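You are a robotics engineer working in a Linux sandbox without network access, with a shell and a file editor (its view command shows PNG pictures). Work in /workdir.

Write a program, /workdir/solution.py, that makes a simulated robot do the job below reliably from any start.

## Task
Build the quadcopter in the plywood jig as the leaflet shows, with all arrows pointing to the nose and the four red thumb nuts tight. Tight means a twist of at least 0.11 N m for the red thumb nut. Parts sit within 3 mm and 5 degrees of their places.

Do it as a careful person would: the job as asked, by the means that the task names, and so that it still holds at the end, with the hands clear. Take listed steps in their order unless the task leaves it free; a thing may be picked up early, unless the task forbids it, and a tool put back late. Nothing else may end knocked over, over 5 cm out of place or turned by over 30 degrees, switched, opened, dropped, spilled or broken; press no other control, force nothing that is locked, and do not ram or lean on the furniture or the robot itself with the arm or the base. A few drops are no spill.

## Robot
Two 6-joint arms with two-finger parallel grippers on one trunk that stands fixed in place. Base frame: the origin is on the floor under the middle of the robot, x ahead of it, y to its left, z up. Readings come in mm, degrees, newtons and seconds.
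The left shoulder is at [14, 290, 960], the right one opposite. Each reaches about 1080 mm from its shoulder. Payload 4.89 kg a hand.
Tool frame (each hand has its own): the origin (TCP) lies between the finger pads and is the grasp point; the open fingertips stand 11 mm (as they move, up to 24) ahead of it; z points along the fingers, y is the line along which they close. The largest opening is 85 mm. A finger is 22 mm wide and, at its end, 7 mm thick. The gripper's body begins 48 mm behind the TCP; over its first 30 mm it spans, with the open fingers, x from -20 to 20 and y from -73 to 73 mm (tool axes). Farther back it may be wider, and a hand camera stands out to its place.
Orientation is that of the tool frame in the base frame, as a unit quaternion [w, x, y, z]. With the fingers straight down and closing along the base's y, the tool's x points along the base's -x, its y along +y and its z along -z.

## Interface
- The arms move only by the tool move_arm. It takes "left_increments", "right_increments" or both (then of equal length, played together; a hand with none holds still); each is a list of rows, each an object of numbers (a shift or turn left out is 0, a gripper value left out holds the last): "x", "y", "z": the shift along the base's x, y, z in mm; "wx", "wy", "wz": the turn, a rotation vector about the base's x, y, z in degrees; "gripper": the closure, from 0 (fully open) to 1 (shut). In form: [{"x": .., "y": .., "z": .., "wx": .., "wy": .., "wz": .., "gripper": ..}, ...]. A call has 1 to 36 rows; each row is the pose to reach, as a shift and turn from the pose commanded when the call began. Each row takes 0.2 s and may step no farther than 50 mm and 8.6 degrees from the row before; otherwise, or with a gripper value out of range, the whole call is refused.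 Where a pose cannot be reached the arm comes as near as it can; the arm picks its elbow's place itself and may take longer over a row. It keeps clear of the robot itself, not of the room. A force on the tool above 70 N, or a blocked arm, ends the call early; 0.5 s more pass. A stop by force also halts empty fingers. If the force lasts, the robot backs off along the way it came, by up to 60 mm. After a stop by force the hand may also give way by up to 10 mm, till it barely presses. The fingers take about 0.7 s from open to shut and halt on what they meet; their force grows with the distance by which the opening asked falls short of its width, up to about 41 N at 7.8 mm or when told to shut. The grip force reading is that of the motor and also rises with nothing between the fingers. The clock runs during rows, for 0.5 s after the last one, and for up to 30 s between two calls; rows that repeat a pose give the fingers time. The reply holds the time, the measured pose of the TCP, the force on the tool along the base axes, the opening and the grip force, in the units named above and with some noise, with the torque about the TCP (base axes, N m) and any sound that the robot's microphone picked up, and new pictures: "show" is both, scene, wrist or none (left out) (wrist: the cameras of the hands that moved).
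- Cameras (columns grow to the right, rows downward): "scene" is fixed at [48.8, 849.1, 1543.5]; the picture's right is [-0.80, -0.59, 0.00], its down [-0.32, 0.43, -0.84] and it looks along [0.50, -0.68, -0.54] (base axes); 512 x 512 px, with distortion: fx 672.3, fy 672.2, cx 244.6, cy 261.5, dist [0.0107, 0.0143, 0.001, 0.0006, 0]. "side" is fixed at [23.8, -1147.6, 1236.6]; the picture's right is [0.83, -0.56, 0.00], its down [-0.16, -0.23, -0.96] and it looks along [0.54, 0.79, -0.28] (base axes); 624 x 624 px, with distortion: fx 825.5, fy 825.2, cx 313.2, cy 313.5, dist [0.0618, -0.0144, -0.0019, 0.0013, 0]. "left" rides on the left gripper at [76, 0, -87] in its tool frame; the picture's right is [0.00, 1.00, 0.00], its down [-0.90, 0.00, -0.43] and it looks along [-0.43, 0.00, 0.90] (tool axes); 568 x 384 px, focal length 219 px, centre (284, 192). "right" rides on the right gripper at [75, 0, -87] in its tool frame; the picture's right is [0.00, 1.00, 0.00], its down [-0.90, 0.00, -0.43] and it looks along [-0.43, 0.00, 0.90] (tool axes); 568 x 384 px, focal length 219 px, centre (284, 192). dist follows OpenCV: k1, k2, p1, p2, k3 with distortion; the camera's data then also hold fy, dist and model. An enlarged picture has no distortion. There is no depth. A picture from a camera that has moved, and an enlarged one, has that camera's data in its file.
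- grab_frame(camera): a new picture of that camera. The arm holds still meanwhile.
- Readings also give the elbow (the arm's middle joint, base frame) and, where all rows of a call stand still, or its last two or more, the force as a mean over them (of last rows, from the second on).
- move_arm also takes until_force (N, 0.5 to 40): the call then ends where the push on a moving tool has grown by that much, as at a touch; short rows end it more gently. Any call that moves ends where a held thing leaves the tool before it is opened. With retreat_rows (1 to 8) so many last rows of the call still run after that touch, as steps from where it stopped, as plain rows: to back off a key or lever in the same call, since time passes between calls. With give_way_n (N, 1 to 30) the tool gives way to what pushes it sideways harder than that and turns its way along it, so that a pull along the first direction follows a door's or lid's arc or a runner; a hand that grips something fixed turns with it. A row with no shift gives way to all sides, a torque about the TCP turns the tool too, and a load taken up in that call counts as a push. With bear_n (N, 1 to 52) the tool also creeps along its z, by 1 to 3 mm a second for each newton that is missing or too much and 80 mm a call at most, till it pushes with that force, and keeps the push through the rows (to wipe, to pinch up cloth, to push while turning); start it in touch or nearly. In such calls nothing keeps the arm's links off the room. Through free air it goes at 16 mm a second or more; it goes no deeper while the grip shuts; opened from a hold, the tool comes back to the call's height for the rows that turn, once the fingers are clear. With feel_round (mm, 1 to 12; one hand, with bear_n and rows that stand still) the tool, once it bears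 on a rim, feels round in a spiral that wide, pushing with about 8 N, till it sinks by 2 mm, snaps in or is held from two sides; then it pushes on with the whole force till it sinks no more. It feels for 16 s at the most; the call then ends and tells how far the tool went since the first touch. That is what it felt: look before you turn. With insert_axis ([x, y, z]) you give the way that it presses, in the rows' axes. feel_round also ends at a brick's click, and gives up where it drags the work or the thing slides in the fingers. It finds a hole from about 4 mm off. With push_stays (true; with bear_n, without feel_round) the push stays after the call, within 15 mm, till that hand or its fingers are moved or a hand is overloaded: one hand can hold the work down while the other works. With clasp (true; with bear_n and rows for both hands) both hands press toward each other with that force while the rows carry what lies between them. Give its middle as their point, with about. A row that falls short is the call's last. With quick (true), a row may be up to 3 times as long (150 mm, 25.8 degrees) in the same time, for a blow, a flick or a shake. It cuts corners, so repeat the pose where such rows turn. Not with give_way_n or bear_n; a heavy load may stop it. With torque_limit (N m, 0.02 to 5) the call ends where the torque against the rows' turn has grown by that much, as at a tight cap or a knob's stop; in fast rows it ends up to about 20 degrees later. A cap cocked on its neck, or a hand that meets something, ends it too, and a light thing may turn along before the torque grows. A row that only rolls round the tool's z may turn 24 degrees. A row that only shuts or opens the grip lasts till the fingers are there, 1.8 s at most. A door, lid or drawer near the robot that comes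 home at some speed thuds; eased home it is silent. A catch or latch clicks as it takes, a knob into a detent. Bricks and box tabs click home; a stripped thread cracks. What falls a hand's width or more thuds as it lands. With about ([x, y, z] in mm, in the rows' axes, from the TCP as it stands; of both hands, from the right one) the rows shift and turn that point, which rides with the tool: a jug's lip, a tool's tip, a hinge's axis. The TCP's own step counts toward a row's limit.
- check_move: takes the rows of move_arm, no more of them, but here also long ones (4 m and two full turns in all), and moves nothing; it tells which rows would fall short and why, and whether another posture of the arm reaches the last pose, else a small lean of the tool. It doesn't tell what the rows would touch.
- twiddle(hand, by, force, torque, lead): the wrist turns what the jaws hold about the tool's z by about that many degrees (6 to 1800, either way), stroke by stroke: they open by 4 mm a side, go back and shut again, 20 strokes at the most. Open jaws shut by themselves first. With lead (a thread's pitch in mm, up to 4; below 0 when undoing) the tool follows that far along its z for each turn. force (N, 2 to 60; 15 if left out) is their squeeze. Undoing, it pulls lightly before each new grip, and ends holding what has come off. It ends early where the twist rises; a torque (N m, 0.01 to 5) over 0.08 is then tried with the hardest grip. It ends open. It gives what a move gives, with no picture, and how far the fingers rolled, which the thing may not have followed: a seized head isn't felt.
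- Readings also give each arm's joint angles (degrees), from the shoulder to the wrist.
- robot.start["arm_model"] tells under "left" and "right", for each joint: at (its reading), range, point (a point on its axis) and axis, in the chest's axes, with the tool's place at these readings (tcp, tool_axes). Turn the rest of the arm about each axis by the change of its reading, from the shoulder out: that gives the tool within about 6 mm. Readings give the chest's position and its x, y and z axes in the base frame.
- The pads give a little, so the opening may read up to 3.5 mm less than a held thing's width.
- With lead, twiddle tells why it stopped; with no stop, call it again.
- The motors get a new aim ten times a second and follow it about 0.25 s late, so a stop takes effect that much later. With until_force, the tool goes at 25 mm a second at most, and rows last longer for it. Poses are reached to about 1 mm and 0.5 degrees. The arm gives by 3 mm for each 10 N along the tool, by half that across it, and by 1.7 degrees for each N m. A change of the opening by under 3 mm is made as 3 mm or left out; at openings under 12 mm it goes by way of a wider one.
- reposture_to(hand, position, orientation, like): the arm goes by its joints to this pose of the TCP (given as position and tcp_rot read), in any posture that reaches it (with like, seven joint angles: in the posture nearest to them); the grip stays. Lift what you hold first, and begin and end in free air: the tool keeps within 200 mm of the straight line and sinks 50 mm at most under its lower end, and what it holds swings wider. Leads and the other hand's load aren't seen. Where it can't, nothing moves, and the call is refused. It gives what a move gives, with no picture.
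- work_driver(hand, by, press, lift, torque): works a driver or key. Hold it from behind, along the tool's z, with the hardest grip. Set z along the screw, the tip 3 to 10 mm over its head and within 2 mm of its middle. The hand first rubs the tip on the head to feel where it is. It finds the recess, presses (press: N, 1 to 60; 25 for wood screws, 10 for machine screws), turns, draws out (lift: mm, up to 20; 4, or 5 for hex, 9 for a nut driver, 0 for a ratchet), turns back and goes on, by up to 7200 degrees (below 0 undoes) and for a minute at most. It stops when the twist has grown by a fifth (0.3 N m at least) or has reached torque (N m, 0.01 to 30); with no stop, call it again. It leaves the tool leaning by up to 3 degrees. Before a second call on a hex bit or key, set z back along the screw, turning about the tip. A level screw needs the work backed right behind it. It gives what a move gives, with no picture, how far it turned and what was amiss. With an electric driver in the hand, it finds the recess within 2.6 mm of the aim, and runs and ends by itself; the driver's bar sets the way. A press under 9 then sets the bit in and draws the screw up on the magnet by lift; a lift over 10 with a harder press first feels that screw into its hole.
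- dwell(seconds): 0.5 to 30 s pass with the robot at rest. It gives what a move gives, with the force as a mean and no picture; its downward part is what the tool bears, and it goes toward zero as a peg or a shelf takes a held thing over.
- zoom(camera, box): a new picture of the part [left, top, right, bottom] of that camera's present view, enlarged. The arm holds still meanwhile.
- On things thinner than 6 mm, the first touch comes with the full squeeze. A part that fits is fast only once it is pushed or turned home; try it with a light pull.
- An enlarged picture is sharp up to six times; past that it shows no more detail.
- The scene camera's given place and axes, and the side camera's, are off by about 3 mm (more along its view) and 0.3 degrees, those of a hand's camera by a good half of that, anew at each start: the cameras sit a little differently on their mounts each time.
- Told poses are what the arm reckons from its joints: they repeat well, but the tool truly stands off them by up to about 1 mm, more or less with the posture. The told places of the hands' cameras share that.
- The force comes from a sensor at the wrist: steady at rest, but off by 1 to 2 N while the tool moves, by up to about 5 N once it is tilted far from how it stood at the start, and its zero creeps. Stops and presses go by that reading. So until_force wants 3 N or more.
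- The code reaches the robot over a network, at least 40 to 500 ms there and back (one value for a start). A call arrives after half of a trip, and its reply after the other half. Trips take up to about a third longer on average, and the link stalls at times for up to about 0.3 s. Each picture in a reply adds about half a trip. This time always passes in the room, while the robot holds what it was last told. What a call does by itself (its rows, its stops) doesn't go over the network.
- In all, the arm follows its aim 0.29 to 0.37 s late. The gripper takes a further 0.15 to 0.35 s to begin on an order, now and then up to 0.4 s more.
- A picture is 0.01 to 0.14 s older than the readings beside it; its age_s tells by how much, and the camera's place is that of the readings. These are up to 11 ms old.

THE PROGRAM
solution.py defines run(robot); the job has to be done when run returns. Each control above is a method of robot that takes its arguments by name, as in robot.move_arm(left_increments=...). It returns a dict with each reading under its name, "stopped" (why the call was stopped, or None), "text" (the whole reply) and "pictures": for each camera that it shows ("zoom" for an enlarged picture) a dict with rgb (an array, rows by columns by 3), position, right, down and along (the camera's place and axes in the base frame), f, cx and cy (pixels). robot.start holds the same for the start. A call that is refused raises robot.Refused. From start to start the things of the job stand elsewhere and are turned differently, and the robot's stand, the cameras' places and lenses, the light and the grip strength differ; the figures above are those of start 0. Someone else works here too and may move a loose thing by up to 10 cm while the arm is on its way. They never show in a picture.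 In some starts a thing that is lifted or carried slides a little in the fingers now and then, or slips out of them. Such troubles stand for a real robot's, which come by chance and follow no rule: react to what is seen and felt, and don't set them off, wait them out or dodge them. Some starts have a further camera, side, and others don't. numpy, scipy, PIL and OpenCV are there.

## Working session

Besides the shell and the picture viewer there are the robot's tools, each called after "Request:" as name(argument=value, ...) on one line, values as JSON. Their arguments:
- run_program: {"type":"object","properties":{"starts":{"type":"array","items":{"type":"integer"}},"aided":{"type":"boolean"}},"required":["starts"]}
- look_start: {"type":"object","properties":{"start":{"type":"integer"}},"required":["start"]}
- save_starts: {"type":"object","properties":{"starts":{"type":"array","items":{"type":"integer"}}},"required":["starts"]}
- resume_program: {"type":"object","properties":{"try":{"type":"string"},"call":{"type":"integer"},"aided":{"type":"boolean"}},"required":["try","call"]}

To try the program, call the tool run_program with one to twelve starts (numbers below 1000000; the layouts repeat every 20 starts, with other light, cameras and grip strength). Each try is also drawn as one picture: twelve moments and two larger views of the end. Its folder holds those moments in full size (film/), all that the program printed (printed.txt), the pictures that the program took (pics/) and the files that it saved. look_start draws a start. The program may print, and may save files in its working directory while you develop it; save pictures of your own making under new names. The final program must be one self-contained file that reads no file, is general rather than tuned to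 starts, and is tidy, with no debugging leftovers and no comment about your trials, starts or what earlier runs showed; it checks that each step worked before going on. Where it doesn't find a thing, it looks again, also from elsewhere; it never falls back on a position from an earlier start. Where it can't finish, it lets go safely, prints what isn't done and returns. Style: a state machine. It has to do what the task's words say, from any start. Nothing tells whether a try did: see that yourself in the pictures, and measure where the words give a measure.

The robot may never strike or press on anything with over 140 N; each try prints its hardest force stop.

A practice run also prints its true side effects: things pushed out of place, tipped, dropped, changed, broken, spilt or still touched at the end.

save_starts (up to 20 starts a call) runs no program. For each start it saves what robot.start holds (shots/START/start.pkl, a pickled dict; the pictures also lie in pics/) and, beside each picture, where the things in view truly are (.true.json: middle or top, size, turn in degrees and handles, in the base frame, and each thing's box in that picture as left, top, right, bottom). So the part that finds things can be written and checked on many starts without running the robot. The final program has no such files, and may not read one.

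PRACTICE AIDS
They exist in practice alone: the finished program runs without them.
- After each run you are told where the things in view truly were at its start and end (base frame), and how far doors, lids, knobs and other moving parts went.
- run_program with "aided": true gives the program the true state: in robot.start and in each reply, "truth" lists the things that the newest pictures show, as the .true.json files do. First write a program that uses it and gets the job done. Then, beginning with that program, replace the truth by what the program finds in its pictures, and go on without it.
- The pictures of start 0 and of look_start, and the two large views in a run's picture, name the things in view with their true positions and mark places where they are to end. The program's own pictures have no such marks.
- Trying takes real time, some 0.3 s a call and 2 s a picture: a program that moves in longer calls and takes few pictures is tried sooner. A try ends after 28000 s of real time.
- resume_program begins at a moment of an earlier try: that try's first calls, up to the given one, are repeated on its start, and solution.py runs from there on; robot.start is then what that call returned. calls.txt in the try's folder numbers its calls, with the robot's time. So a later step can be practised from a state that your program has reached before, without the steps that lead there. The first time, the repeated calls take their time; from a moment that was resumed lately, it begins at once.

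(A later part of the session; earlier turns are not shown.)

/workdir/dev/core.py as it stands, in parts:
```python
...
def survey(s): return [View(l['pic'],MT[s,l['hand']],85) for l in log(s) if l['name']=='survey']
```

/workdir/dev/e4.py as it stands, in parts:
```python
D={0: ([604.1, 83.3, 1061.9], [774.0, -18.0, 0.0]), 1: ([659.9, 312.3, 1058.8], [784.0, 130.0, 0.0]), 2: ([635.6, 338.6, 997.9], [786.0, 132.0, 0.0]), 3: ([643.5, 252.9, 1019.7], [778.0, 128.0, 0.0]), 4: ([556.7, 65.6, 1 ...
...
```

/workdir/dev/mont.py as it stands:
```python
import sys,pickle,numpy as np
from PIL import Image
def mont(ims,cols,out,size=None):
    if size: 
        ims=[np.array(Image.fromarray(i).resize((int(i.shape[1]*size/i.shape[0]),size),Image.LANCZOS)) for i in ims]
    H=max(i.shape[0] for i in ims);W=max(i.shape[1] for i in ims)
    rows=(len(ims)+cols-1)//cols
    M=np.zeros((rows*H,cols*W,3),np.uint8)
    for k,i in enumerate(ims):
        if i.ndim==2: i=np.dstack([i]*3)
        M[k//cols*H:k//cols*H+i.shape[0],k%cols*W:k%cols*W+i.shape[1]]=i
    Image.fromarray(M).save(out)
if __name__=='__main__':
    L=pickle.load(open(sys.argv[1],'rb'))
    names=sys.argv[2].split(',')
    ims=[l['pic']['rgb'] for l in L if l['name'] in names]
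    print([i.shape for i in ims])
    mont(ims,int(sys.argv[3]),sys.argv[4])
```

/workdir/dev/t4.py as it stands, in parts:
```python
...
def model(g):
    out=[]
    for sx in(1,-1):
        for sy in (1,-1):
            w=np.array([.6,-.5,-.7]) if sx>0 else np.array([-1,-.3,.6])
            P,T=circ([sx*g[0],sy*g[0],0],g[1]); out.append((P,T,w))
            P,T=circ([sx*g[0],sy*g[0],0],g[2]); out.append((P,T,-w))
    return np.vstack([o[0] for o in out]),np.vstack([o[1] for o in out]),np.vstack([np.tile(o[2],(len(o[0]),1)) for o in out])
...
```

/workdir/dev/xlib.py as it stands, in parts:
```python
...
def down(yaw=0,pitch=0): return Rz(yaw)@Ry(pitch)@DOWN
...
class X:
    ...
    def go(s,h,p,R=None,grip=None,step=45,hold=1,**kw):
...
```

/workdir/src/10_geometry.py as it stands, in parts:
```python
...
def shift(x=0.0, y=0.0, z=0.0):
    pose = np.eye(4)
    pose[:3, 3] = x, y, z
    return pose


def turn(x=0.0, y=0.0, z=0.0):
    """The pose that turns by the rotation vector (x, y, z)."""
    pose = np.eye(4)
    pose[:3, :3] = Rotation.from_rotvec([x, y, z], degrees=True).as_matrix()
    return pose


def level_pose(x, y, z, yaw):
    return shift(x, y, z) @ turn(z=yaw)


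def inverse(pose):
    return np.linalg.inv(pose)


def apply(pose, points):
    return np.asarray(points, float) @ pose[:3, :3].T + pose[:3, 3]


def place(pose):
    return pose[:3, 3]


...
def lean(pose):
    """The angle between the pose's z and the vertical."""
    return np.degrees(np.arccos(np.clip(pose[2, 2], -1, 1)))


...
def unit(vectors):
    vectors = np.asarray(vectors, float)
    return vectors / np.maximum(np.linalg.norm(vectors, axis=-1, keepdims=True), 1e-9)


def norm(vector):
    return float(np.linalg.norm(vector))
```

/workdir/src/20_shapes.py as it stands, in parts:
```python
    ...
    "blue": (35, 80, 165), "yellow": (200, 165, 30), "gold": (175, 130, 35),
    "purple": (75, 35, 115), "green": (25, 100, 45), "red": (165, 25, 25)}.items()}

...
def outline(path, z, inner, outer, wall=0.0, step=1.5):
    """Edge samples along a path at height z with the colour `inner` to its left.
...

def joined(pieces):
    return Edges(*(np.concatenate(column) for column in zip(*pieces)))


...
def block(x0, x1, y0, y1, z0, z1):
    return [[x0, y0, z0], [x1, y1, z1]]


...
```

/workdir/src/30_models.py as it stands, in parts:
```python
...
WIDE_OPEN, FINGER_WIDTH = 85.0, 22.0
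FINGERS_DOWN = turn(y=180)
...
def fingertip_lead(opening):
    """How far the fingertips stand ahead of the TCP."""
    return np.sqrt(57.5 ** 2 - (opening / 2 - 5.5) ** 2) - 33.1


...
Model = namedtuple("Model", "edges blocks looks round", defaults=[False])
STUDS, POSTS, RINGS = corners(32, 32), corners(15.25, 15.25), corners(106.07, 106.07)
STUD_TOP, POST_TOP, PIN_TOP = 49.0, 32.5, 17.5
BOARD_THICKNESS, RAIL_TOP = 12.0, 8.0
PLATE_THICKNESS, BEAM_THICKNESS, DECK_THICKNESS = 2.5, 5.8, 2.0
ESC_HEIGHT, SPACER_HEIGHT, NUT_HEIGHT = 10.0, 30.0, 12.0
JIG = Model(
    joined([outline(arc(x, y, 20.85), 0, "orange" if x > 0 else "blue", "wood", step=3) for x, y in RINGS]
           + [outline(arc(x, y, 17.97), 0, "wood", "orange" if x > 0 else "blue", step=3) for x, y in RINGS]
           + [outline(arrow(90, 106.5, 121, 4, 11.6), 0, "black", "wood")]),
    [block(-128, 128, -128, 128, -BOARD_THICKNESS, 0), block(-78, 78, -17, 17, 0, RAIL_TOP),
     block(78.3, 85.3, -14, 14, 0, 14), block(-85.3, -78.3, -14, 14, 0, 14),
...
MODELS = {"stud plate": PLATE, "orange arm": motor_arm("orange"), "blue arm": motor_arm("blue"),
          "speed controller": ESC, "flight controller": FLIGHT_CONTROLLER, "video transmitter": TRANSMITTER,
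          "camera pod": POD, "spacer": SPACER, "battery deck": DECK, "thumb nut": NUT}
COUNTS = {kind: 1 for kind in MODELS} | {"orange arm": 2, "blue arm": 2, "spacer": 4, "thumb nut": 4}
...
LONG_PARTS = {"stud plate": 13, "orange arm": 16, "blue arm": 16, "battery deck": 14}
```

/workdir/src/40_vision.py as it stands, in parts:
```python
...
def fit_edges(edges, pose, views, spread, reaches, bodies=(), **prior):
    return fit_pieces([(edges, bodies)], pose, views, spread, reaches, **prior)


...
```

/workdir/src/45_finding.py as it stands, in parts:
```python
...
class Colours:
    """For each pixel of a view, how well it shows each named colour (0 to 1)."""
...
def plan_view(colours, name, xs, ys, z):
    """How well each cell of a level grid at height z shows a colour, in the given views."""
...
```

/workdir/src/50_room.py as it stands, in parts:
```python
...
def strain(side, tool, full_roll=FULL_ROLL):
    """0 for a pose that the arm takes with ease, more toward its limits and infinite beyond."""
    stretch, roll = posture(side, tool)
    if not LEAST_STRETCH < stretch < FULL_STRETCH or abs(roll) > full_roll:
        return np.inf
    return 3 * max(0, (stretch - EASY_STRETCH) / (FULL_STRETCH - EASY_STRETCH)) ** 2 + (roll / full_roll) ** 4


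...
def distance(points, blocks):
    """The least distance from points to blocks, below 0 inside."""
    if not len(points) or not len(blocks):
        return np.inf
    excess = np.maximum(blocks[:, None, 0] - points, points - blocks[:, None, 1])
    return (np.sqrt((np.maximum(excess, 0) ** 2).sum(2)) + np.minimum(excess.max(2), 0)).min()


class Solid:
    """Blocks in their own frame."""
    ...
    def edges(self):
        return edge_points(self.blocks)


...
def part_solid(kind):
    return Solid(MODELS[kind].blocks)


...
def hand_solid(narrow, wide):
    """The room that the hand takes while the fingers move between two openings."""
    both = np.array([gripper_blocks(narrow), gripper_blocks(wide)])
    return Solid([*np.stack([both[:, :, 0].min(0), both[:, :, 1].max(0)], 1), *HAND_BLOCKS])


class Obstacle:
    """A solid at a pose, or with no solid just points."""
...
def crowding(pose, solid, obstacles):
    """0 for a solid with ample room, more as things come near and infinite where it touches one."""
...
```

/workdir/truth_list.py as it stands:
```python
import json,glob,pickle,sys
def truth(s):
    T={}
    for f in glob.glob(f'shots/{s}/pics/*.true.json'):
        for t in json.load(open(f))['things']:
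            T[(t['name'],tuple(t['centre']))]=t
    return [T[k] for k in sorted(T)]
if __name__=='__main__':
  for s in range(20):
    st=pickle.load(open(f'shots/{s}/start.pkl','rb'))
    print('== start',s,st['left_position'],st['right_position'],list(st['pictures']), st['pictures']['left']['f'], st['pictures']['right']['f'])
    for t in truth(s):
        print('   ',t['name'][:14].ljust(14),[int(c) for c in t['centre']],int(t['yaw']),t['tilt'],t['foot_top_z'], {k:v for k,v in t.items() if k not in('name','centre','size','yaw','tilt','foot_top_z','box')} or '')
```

View /workdir/v/a.png

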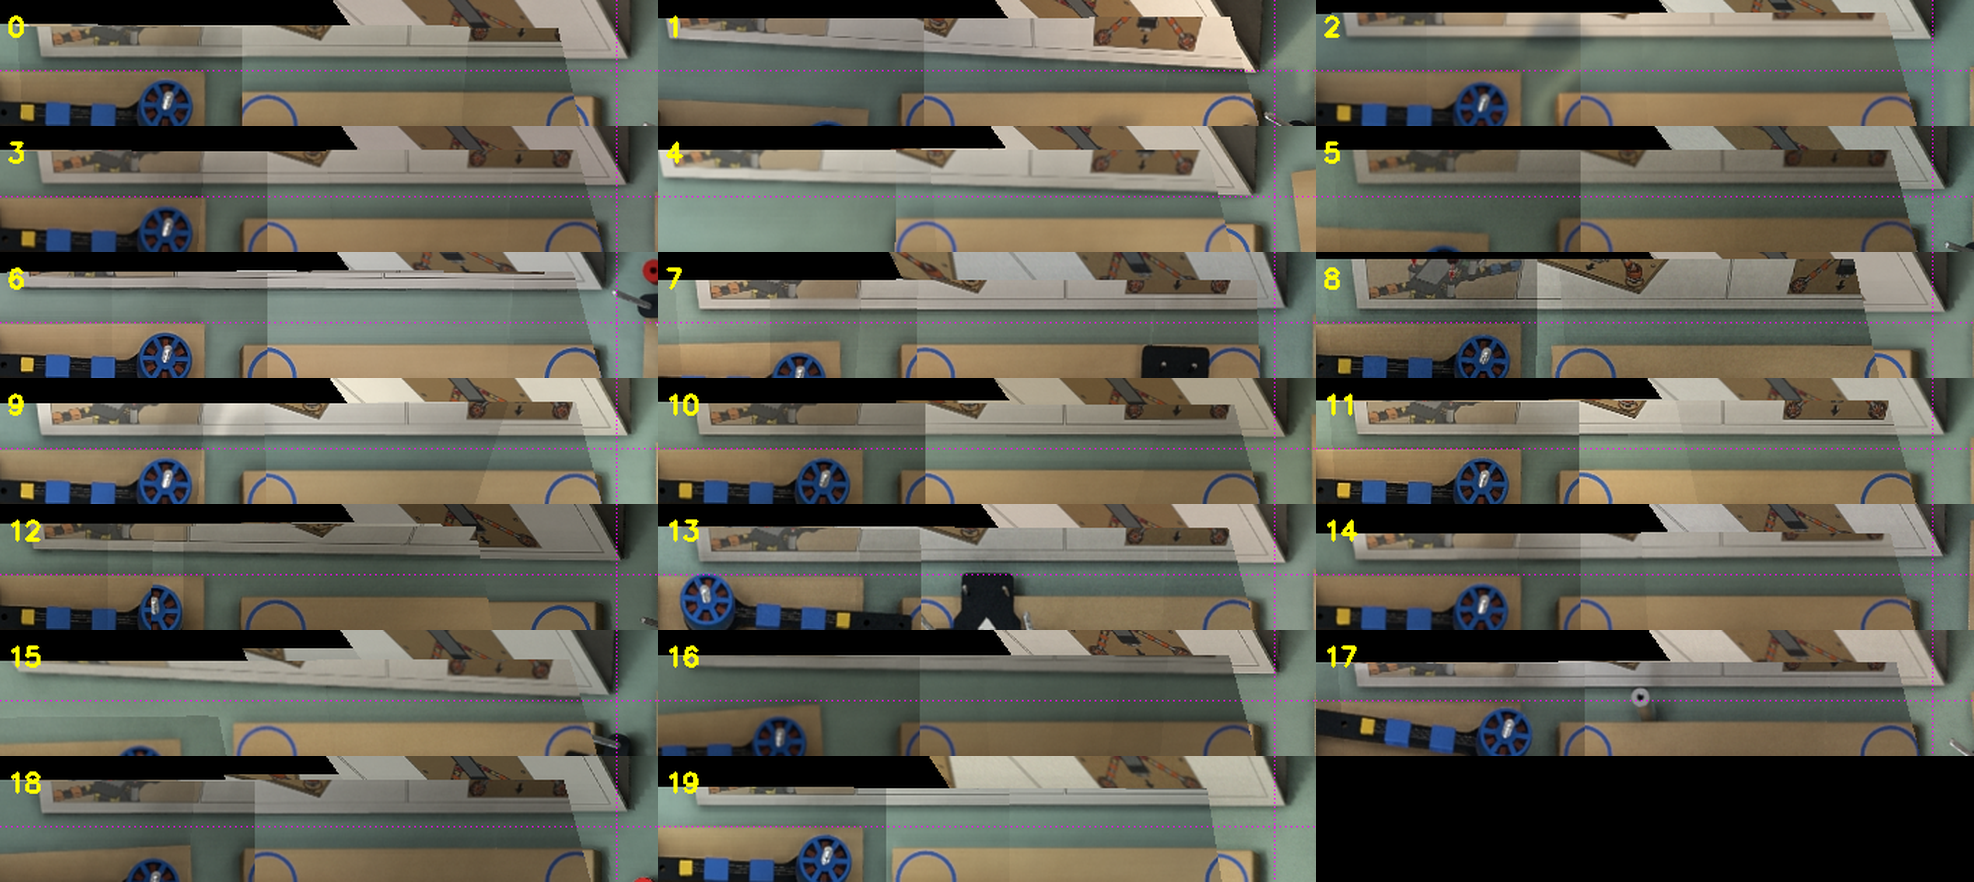

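```bash
cd /workdir; cat > dev/t31.py <<'E'
from core import *
PO=pickle.load(open('dev/poses.pkl','rb'))
E=joined([outline([(0,-212),(0,212)],0,'white','ground',step=6),outline([(0,212),(-200,212)],0,'white','ground',step=3)])
E=E._replace(contrast=np.tile(unit([1,0.0,0.6]),(len(E.points),1)))
ims=[]
for s in range(20):
    J=PO[s][0][1]; vs=survey(s)
    g=J@shift(-152,-60,-12)@turn(y=68.5)
    f=fit_edges(E,g,vs,spread=(15,15,.1,.01,2,3),reaches=(20,12,6,3,2,1),axes=J[:3,:3])
    L=inverse(J)@f.pose
    print(s,round(f.support,2),f.count,apply(L,[[0,-212,0],[0,212,0]]).round().tolist(),round(lean(L),1))
E
python dev/t31.py
```

```text
0 0.72 329 [[-160.0, -276.0, -12.0], [-160.0, 148.0, -12.0]] 60.1
1 0.71 344 [[-174.0, -297.0, -13.0], [-150.0, 126.0, -11.0]] 60.0
2 0.73 324 [[-175.0, -286.0, -12.0], [-175.0, 138.0, -12.0]] 60.0
3 0.83 331 [[-160.0, -277.0, -12.0], [-160.0, 147.0, -12.0]] 60.2
4 0.72 337 [[-165.0, -301.0, -12.0], [-153.0, 123.0, -12.0]] 60.2
5 0.73 331 [[-160.0, -278.0, -12.0], [-160.0, 146.0, -12.0]] 59.8
6 0.2 355 [[-144.0, -268.0, -12.0], [-131.0, 156.0, -12.0]] 61.1
7 0.72 306 [[-160.0, -274.0, -12.0], [-160.0, 150.0, -12.0]] 68.6
8 0.74 345 [[-160.0, -276.0, -12.0], [-160.0, 148.0, -12.0]] 60.2
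9 0.8 331 [[-160.0, -276.0, -12.0], [-160.0, 148.0, -12.0]] 60.3
10 0.81 334 [[-160.0, -277.0, -12.0], [-160.0, 147.0, -12.0]] 60.1
11 0.59 335 [[-160.0, -275.0, -12.0], [-160.0, 149.0, -12.0]] 60.4
12 0.71 332 [[-169.0, -282.0, -12.0], [-162.0, 142.0, -12.0]] 59.8
13 0.63 336 [[-159.0, -277.0, -12.0], [-160.0, 147.0, -12.0]] 60.3
14 0.88 325 [[-161.0, -276.0, -12.0], [-163.0, 148.0, -12.0]] 60.2
15 0.63 239 [[-171.0, -287.0, -13.0], [-152.0, 137.0, -11.0]] 59.8
16 0.83 321 [[-175.0, -282.0, -12.0], [-169.0, 141.0, -12.0]] 60.2
17 0.73 325 [[-160.0, -275.0, -12.0], [-160.0, 149.0, -12.0]] 60.2
18 0.7 337 [[-160.0, -276.0, -12.0], [-160.0, 148.0, -12.0]] 60.2
19 0.85 315 [[-166.0, -276.0, -12.0], [-166.0, 148.0, -12.0]] 60.6
```

```bash
cd /workdir; python - <<'E'
p='src/30_models.py'; s=open(p).read()
s=s.rstrip('\n')+'''

# The leaflet leans behind the jig.  Its origin is the middle of its foot, with x down the sheet.
LEAFLET = Model(
    joined([outline([(0, -212), (0, 212)], 0, "paper", "bench", step=6),
            outline([(0, 212), (-200, 212)], 0, "paper", "bench", step=3)]),
    [block(-305, 0, -214, 214, -200, 2)], [])
# In the jig's frame: the bench, the wall behind it and the test rig to the left.
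FURNITURE = [block(-350, 205, -700, 455, -60, -BOARD_THICKNESS), block(-600, -345, -700, 700, -60, 600),
             block(-345, -100, -700, -385, -60, 110)]

# ---------------------------------------------------------------- the leaflet's steps

# pose: in the stud plate's frame.  rise: how far above its seat the part meets what guides it.
Seat = namedtuple("Seat", "kind pose rise")


def seat(kind, x, y, z, guide_top, yaw=0.0):
    return Seat(kind, level_pose(x, y, z, yaw), guide_top - z)


BEAM_TOP = PLATE_THICKNESS + BEAM_THICKNESS
DECK_LEVEL = BEAM_TOP + SPACER_HEIGHT
STEPS = [
    [seat("stud plate", 0, 0, 0, 6.0)],
    [seat("orange arm" if x > 0 else "blue arm", 0, 0, PLATE_THICKNESS, STUD_TOP, np.degrees(np.arctan2(y, x)))
     for x, y in STUDS],
    [seat("speed controller", 0, 0, BEAM_TOP, POST_TOP)],
    [seat("flight controller", 0, 0, BEAM_TOP + ESC_HEIGHT, POST_TOP)],
    [seat("video transmitter", -62, 0, PLATE_THICKNESS, PIN_TOP), seat("camera pod", 62, 0, PLATE_THICKNESS, PIN_TOP)],
    [seat("spacer", x, y, BEAM_TOP, STUD_TOP) for x, y in STUDS],
    [seat("battery deck", 0, 0, DECK_LEVEL, STUD_TOP)],
    [seat("thumb nut", x, y, DECK_LEVEL + DECK_THICKNESS, STUD_TOP) for x, y in STUDS]]

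'''
open(p,'w').write(s)
p='src/20_shapes.py'; s=open(p).read()
s=s.replace('''"red": (165, 25, 25)}.items()}''','''"red": (165, 25, 25),
    "bench": (120, 150, 130), "paper": (190, 160, 170)}.items()}''')
s=s.replace('''def joined(pieces):''','''def moved(edges, pose):
    return edges._replace(points=apply(pose, edges.points), tangents=edges.tangents @ pose[:3, :3].T)


def joined(pieces):''')
open(p,'w').write(s)
E
cat > src/55_planning.py <<'E'
# ---------------------------------------------------------------- choosing a hand and a grasp

SIDES = ("left", "right")
CARRY_HEIGHT = 75.0  # over the board, for the lowest point of the hand and its load
TWIDDLE_ROLL = 75.0  # leaves the wrist room for a stroke either way

# The fingers close across the part's x, turned by `yaw`, at `x` along it, with the camera
# toward its -x.  tips: how high over the part's underside the fingertips may end, best first.
Grip = namedtuple("Grip", "yaw x width tips cost")


def grips(yaws, width, tips, x=0.0, cost=0.0):
    return [Grip(yaw, x, width, tips, cost) for yaw in yaws]


ARM_GRIPS = grips([0], 14.2, (-3, 1), x=81) + grips([180], 14.2, (-3, 1), x=-81, cost=5)
GRIPS = {
    "stud plate": grips(range(0, 360, 90), 68, (16,), x=32) + grips(range(0, 360, 90), 68, (16,), x=-32, cost=3),
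    "orange arm": ARM_GRIPS, "blue arm": ARM_GRIPS,
    "speed controller": grips((0, 180), 42, (2.5,)),
    "flight controller": grips(range(0, 360, 90), 39, (2,)),
    "video transmitter": grips((0, 180), 32, (4.5,)),
    "camera pod": grips((0, 180), 35, (9, 15)),
    "spacer": grips([0], 12, (16, 21)),
    "battery deck": grips([0], 46, (-4.5, -1.5)),
    "thumb nut": grips([0], 15.5, (4.5,))}
TILTS = (0, 10, -10, 20, -20, 30, -30, 40, -40)

# pose: the tool's in the part's frame.  opening: that of the fingers on their way down.
Grasp = namedtuple("Grasp", "cost pose width opening tilt")
# start, goal: the part's poses, in the variants of its symmetry that suit the grasp.
Plan = namedtuple("Plan", "cost side grasp start goal")


@functools.cache
def grasps(kind):
    """All ways to hold a part, best first."""
    itself, found = Obstacle(np.eye(4), part_solid(kind)), []
    for grip, tilt, (slack, tightness) in itertools.product(GRIPS[kind], TILTS, ((14, 0), (7, 1.5))):
        for rank, tips in enumerate(grip.tips):
            lowest_corner = np.array([6 * np.clip(tilt / 30, -1, 1), 0, -FINGER_WIDTH / 2 * abs(np.sin(np.radians(tilt)))])
            pose = (turn(z=grip.yaw) @ shift(*([grip.x, 0, tips] - lowest_corner)) @ turn(y=tilt)
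                    @ FINGERS_DOWN @ shift(z=-fingertip_lead(grip.width)))
            opening = grip.width + slack
            if itself.gap(pose, hand_solid(opening, opening)) > 2:
                cost = grip.cost + 1.5 * rank + tightness + 0.6 * (tilt / 10) ** 2
                found.append(Grasp(cost, pose, grip.width, opening, tilt))
    return sorted(found, key=lambda grasp: grasp.cost)


def variants(kind, pose):
    """The poses in which a part looks and fits the same."""
    turns = range(0, 360, 15) if MODELS[kind].round else (0, 180) if kind == "battery deck" else (0,)
    return [pose @ turn(z=angle) for angle in turns]


def best_site(side, sites, grasp, obstacles, bound, full_roll=FULL_ROLL):
    """The cheapest (cost, pose), below a bound, among (cost, pose) sites of a part held by a grasp."""
    reachable = []
    for cost, pose in sites:
        tool = pose @ grasp.pose
        cost += max(strain(side, tool, full_roll), strain(side, shift(z=CARRY_HEIGHT + 15) @ tool))
        reachable.append((cost, pose, tool))
    best = (np.inf, None)
    for cost, pose, tool in sorted(reachable, key=lambda site: site[0]):
        if cost >= min(bound, best[0] - 0.3):
            break
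        cost += crowding(tool, hand_solid(grasp.width, grasp.opening), obstacles)
        if cost < best[0]:
            best = (cost, pose)
    return best


def plan_transfer(kind, start, goals, obstacles, prejudice, screw_on=False):
    """The best way to carry a part to one of the (cost, pose) goals with one hand, or None.

    prejudice(side, grasp) is a further cost.
    """
    starts = [(0, pose) for pose in variants(kind, start)]
    goals = [(cost, variant) for cost, pose in goals for variant in variants(kind, pose)]
    best = Plan(60.0, None, None, None, None)
    for grasp, side in itertools.product(grasps(kind), SIDES):
        cost = grasp.cost + prejudice(side, grasp)
        if cost >= best.cost or (screw_on and grasp.tilt):
            continue
        pick_cost, start = best_site(side, starts, grasp, obstacles, best.cost - cost)
        if cost + pick_cost < best.cost:
            goal_cost, goal = best_site(side, goals, grasp, obstacles, best.cost - cost - pick_cost,
                                        TWIDDLE_ROLL if screw_on else FULL_ROLL)
            if cost + pick_cost + goal_cost < best.cost:
                best = Plan(cost + pick_cost + goal_cost, side, grasp, start, goal)
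    return best if best.side else None

E
cat > src/60_bench.py <<'E'
# ---------------------------------------------------------------- what is known about the bench

TRAY_THICKNESS = 6.5
# In the jig's frame: where loose parts may lie, and free places on the board to put one down.
BENCH_LOW, BENCH_HIGH = np.array([-340.0, -420.0]), np.array([205.0, 455.0])
BOARD_SPOTS = [(15, 92), (106, 30), (106, -30), (15, -92)]
FURNITURE_SOLID, JIG_SOLID, LEAFLET_SOLID = Solid(FURNITURE), Solid(JIG.blocks), Solid(LEAFLET.blocks)


class Part:
    def __init__(self, kind, pose, score=1.0):
        self.kind, self.pose, self.score = kind, pose, score
        self.model, self.solid = MODELS[kind], part_solid(kind)
        self.failures = Counter()

    @property
    def middle(self):
        return apply(self.pose, (self.solid.low + self.solid.high) / 2)

    @property
    def body(self):
        return self.pose, self.model.blocks

    def obstacle(self):
        return Obstacle(self.pose, self.solid)


class Bench:
    """The jig, what is fitted in it and what lies around it."""

    def __init__(self, jig):
        self.jig = jig
        self.plate = jig @ shift(z=RAIL_TOP)
        self.leaflet = self.leaflet_at(-155)
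        self.trays = np.zeros((0, 3))
        self.loose, self.fitted = [], []

    @property
    def level(self):
        return self.jig[2, 3] - BOARD_THICKNESS

    def local(self, points):
        return apply(inverse(self.jig), points)

    def leaflet_at(self, x):
        return self.jig @ shift(x, -64, -BOARD_THICKNESS) @ turn(y=60)

    def open_seats(self):
        """The seats that the first unfinished step has left."""
        for step in STEPS:
            seats = [seat for seat in step if not any(seat is done for done in self.fitted)]
            if seats:
                return seats
        return []

    def unfitted(self):
        return Counter(COUNTS) - Counter(seat.kind for seat in self.fitted)

    def assembly(self):
        return [Part(seat.kind, self.plate @ seat.pose) for seat in self.fitted]

    def obstacles(self, but=None):
        fixed = [Obstacle(self.jig, FURNITURE_SOLID), Obstacle(self.jig, JIG_SOLID), Obstacle(self.leaflet, LEAFLET_SOLID),
                 Obstacle(np.eye(4), points=self.trays)]
        return fixed + [part.obstacle() for part in self.assembly() + self.loose if part is not but]

    def blockers(self, kind, pose, but):
        """The loose parts that lie where a part of this kind is to go."""
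        return [part for part in self.loose if part is not but and part.obstacle().gap(pose, part_solid(kind)) < 4]

    def plan_fitting(self, part, seat, prejudice, start=None):
        goal = self.plate @ seat.pose
        if self.blockers(part.kind, goal, part):
            return None
        return plan_transfer(part.kind, part.pose if start is None else start, [(0, goal)], self.obstacles(but=part),
                             prejudice, screw_on=part.kind == "thumb nut")

    def plan_relay(self, part, seat, prejudice):
        """A plan to put a part down where it can be taken to its seat."""
        for x, y in BOARD_SPOTS:
            goals = []
            for yaw in [0] if part.model.round else range(0, 360, 45):
                pose = self.jig @ level_pose(x, y, 0, yaw)
                if all(other.obstacle().gap(pose, part.solid) > 5 for other in self.assembly() + self.loose if other is not part):
                    onward = self.plan_fitting(part, seat, lambda side, grasp: 0, start=pose)
                    goals += [(onward.cost, pose)] if onward else []
            plan = goals and plan_transfer(part.kind, part.pose, goals, self.obstacles(but=part), prejudice)
            if plan:
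                return plan
        return None

    def measure_leaflet(self, views):
        fits = [fit_edges(LEAFLET.edges, self.leaflet_at(x), views, (15, 15, 0.1, 0.01, 0.01, 3), (16, 10, 6, 3, 2, 1),
                          axes=self.jig[:3, :3]) for x in (-155, -172)]
        best = max(fits, key=lambda fit: fit.support)
        if best.support > 0.4:
            self.leaflet = best.pose

    def map_trays(self, colours):
        """Note where wood shows beside the jig's board."""
        reach = apply(self.jig, [(x, y, 0) for x, y in itertools.product(*zip(BENCH_LOW, BENCH_HIGH))])
        xs, ys = (np.arange(low, high, 4.0) for low, high in zip(reach.min(0)[:2], reach.max(0)[:2]))
        wood = plan_view(colours, "wood", xs, ys, self.level + TRAY_THICKNESS) > 0.6
        rows, columns = np.nonzero(cv2.morphologyEx(wood.astype(np.uint8), cv2.MORPH_OPEN, np.ones((3, 3))))
        points = np.c_[xs[rows], ys[columns], np.full(len(rows), self.level + TRAY_THICKNESS)]
        self.trays = points[self.on_bench(points) & (np.abs(self.local(points)[:, :2]).max(1) > 136)]

    def on_bench(self, points):
        """Whether points lie over the part of the bench that the leaflet leaves free."""
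        local, sheet = self.local(points)[..., :2], apply(inverse(self.leaflet), points)
        return ((local > BENCH_LOW) & (local < BENCH_HIGH)).all(-1) & ((sheet[..., 2] > 0) | (sheet[..., 1] > 212))

    def take_stock(self, sightings):
        """Keep the best sightings that do not lie in each other, up to the number still to be fitted."""
        wanted, kept = self.unfitted(), []
        for part in sorted(sightings, key=lambda part: -part.score - 0.3 * (not part.model.round)):
            others = kept + self.assembly()
            if (wanted[part.kind] and part.score > 0.35 and self.on_bench(part.middle)
                    and not any(clash(part, other) for other in others)):
                wanted[part.kind] -= 1
                kept.append(part)
        self.loose = kept


def clash(part, other):
    """Whether a sighting is likely to be a piece of another part, or the same part again."""
    if {part.kind, other.kind} == {"stud plate", "battery deck"} or part.kind == other.kind:
        return norm((part.middle - other.middle)[:2]) < (9 if part.model.round else 20)
    flattened = other.solid.blocks + [[0, 0, -50], [0, 0, 50]]
    return part.model.round and distance(apply(inverse(other.pose), [part.middle]), flattened) < 2

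E
cat > dev/t32.py <<'E'
from core import *
from multiprocessing import Pool
cv2.setNumThreads(1)
PO=pickle.load(open('dev/poses.pkl','rb')); D=pickle.load(open('dev/det.pkl','rb'))
def one(s):
    J=PO[s][0][1]; vs=survey(s); b=Bench(J); b.measure_leaflet(vs); b.map_trays([Colours(v) for v in vs])
    b.take_stock([Part(k,p,sc) for k,i,sc,p in D[s]])
    out=f'== {s} miss {dict(b.unfitted()-Counter(p.kind for p in b.loose))} leaf {b.local(place(b.leaflet)).round()}\n'; t0=time.time()
    while b.open_seats():
        seats=b.open_seats(); best=None
        for seat in seats:
            for part in [p for p in b.loose if p.kind==seat.kind]:
                pl=b.plan_fitting(part,seat,lambda *a:0); rel=None
                if not pl and part.kind not in LONG_PARTS: rel=b.plan_relay(part,seat,lambda *a:0)
                if pl or rel: best=(pl,rel,part,seat); break
            if best: break
        if not best:
            out+=f' !!{seats[0].kind}{[b.local(p.middle).round() for p in b.loose if p.kind==seats[0].kind]}'; b.fitted.append(seats[0]); 
            ps=[p for p in b.loose if p.kind==seats[0].kind]
            if ps: b.loose.remove(ps[0])
            continue
        pl,rel,part,seat=best; q=pl or rel
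        out+=f" {''.join(w[0] for w in part.kind.split())}:{'~' if rel else ''}{q.side[0].upper()}{q.grasp.tilt or ''}/{q.cost:.0f}"
        b.loose.remove(part); b.fitted.append(seat)
    return out+f'  [{time.time()-t0:.0f}s]'
for o in Pool(2).imap(one,range(20)): print(o)
E
time python dev/t32.py
```

```text
== 0 miss {} leaf [-160.  -64.  -12.]
 sp:R/0 oa:L/4 ba:L-10/2 ba:L-10/2 oa:L/1 sc:R-10/7 fc:R/6 vt:R-10/6 cp:R/2 s:R/3 s:R/2 s:R/2 s:R/3 bd:R/2 tn:R/3 tn:R/3 tn:R/3 tn:R/3  [3s]
== 1 miss {} leaf [-161.  -72.  -12.]
 sp:R10/1 oa:L/2 ba:L/1 ba:L/1 oa:L/1 sc:L10/9 fc:L/8 vt:~R/8 cp:R/2 s:L/3 s:L-10/2 s:L/2 s:R-20/4 bd:R-10/3 tn:R/3 tn:L/5 tn:L/5 tn:L/5  [6s]
== 2 miss {} leaf [-175.  -74.  -12.]
 sp:L/0 oa:L10/1 ba:L-10/3 ba:L/1 oa:L/1 sc:L10/8 fc:R10/10 vt:L/6 cp:R/3 s:L/3 s:L-10/2 s:L/2 s:R-20/4 bd:R-10/3 tn:R/3 tn:L/5 tn:~R/6 tn:L/5  [5s]
== 3 miss {} leaf [-160.  -65.  -12.]
 sp:L/0 oa:L10/3 ba:L/1 ba:L/1 oa:L/1 sc:L-10/9 fc:L/9 vt:~R/8 cp:R/3 s:L/3 s:L/2 s:L/2 s:L/3 bd:R-10/4 tn:R/4 tn:L/5 tn:~R/7 tn:~R/7  [7s]
== 4 miss {} leaf [-158.  -68.  -12.]
 sp:R/0 oa:L/0 ba:L-10/2 ba:L/1 oa:L/2 sc:R10/10 fc:R/8 vt:R-10/6 cp:R/3 s:R/3 s:R/5 s:L/2 s:L/3 bd:R/2 tn:R/4 tn:R/4 tn:R/4 tn:R/3  [6s]
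== 5 miss {} leaf [-160.  -66.  -12.]
 sp:R/1 oa:L-10/3 ba:L/4 ba:L/1 oa:L/1 sc:R-10/9 fc:R/8 vt:R-10/7 cp:R/3 s:R/3 s:R/2 s:R-10/2 s:R-10/4 bd:R/2 tn:R/4 tn:L/4 tn:~R/5 tn:R/4  [5s]
== 6 miss {} leaf [-175.  -72.  -12.]
 sp:L/0 oa:L/2 ba:L/1 ba:L20/5 oa:L/1 sc:L10/9 fc:L/8 vt:L/6 cp:L/3 s:L/3 s:R/2 s:L/2 s:L/3 bd:L/2 tn:R/3 tn:R/3 tn:L/3 tn:L/3  [5s]
== 7 miss {} leaf [-160.  -64.  -12.]
 sp:L10/1 oa:L/1 ba:L-10/1 ba:L/2 oa:L/1 sc:L10/10 fc:L-10/12 vt:~R-10/9 cp:L/3 s:R-10/4 s:L/2 s:L/2 s:R-20/5 bd:R-20/6 tn:L/5 tn:~R-40/20 tn:L/5 tn:L/5  [5s]
== 8 miss {'speed controller': 1} leaf [-160.  -64.  -12.]
 sp:R/0 oa:L10/1 ba:L-10/2 ba:L/1 oa:L/1 !!speed controller[] fc:R/7 vt:R-10/6 cp:R/2 s:R/3 s:R/2 s:L/2 s:R/3 bd:R/2 tn:L/4 tn:R/3 tn:R/3 tn:R/3  [4s]
== 9 miss {} leaf [-160.  -64.  -12.]
 sp:R-10/1 oa:L/1 ba:L-10/1 ba:L/1 oa:L/2 sc:~R30/21 fc:~R-40/27 vt:L-10/7 cp:L-10/6 s:R/3 s:L/2 s:L-10/2 s:R-30/7 bd:R-10/3 tn:R/3 tn:L/4 tn:L/5 tn:R/4  [8s]
== 10 miss {} leaf [-160.  -65.  -12.]
 sp:L/0 oa:L/0 ba:L-10/4 ba:L/1 oa:L/1 sc:L10/9 fc:L/8 vt:R-10/8 cp:R/2 s:R/3 s:L/2 s:R-10/3 s:R/4 bd:R-10/4 tn:R/4 tn:L/4 tn:~R/6 tn:R/4  [5s]
== 11 miss {} leaf [-160.  -64.  -12.]
 sp:L/0 oa:L/1 ba:L/3 ba:L/1 oa:L/1 sc:L-10/8 fc:~R-20/15 vt:L/6 cp:L/2 s:L/3 s:L/2 s:L/2 s:L/3 bd:R-10/3 tn:R/3 tn:~R/6 tn:L/6 tn:~R/6  [9s]
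== 12 miss {} leaf [-165.  -70.  -12.]
 sp:R/0 oa:L/4 ba:L20/11 ba:L-10/4 oa:L/1 sc:R-10/10 fc:R/8 vt:R-10/8 cp:R/3 s:R/3 s:R-10/2 s:R-10/3 s:L/3 bd:R-10/3 tn:R/4 tn:R/5 tn:R/3 !!thumb nut[array([-261.,  198.,   -6.])]  [7s]
== 13 miss {} leaf [-160.  -65.  -12.]
 sp:L/0 oa:L/1 ba:L-10/3 ba:L/1 oa:L/1 sc:R-10/8 fc:R-20/17 vt:R-10/8 cp:R/3 s:R/3 s:L/2 s:L-10/3 s:R/4 bd:R-10/3 tn:R/4 tn:L/3 tn:L/4 tn:R/3  [4s]
== 14 miss {} leaf [-162.  -65.  -12.]
 sp:R/0 oa:L/1 ba:L-10/1 ba:L/1 oa:L/1 sc:L-10/8 fc:L/7 vt:R-10/10 cp:R/2 s:L/3 s:L/2 s:L/2 s:R/4 bd:R-10/2 tn:R/3 tn:L/4 tn:L/5 tn:R/3  [4s]
== 15 miss {} leaf [-162.  -76.  -12.]
 sp:L/0 oa:L10/2 ba:L/1 ba:L10/4 oa:L/1 sc:L10/8 fc:L/7 vt:L/7 cp:L/2 s:L/3 s:L/2 s:L/2 s:L/3 bd:L/2 tn:R/3 tn:R/3 tn:L/3 tn:L/3  [5s]
== 16 miss {} leaf [-172.  -71.  -12.]
 sp:R/0 oa:L/0 ba:L-10/1 ba:L10/3 oa:L/1 sc:R-10/9 fc:R/11 vt:R10/8 cp:R/2 s:R/3 s:R/2 s:R-10/2 s:R/3 bd:R/3 tn:R/4 tn:L/4 tn:L/4 tn:R/4  [4s]
== 17 miss {} leaf [-160.  -63.  -12.]
 sp:R-10/1 oa:L10/3 ba:L-10/1 ba:L/1 oa:L/1 sc:R-10/8 fc:R/7 vt:R-10/6 cp:R/2 s:R/3 s:L-10/3 s:R-10/2 s:R/3 bd:R/2 tn:L/3 tn:R/3 tn:~R/5 tn:R/3  [5s]
== 18 miss {} leaf [-160.  -64.  -12.]
 sp:L/0 oa:L10/4 ba:L-10/1 ba:L/1 oa:L/1 sc:L-10/9 fc:L/8 vt:R-10/8 cp:R/3 s:R/3 s:L/3 s:L/2 s:L/3 bd:R-10/3 tn:R/3 tn:L/4 tn:~R/6 tn:R/5  [7s]
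== 19 miss {} leaf [-166.  -65.  -12.]
 sp:L/0 oa:L10/1 ba:L-10/3 ba:L-10/1 oa:L/1 sc:R-20/11 fc:L-10/8 vt:~R/7 cp:L/2 s:L/3 s:R-20/4 s:L/2 s:R-20/4 bd:R-10/4 tn:L/3 tn:~R/6 tn:~R/6 tn:~R-30/15  [7s]
real	1m3.860s
user	2m1.534s
sys	0m0.908s
```

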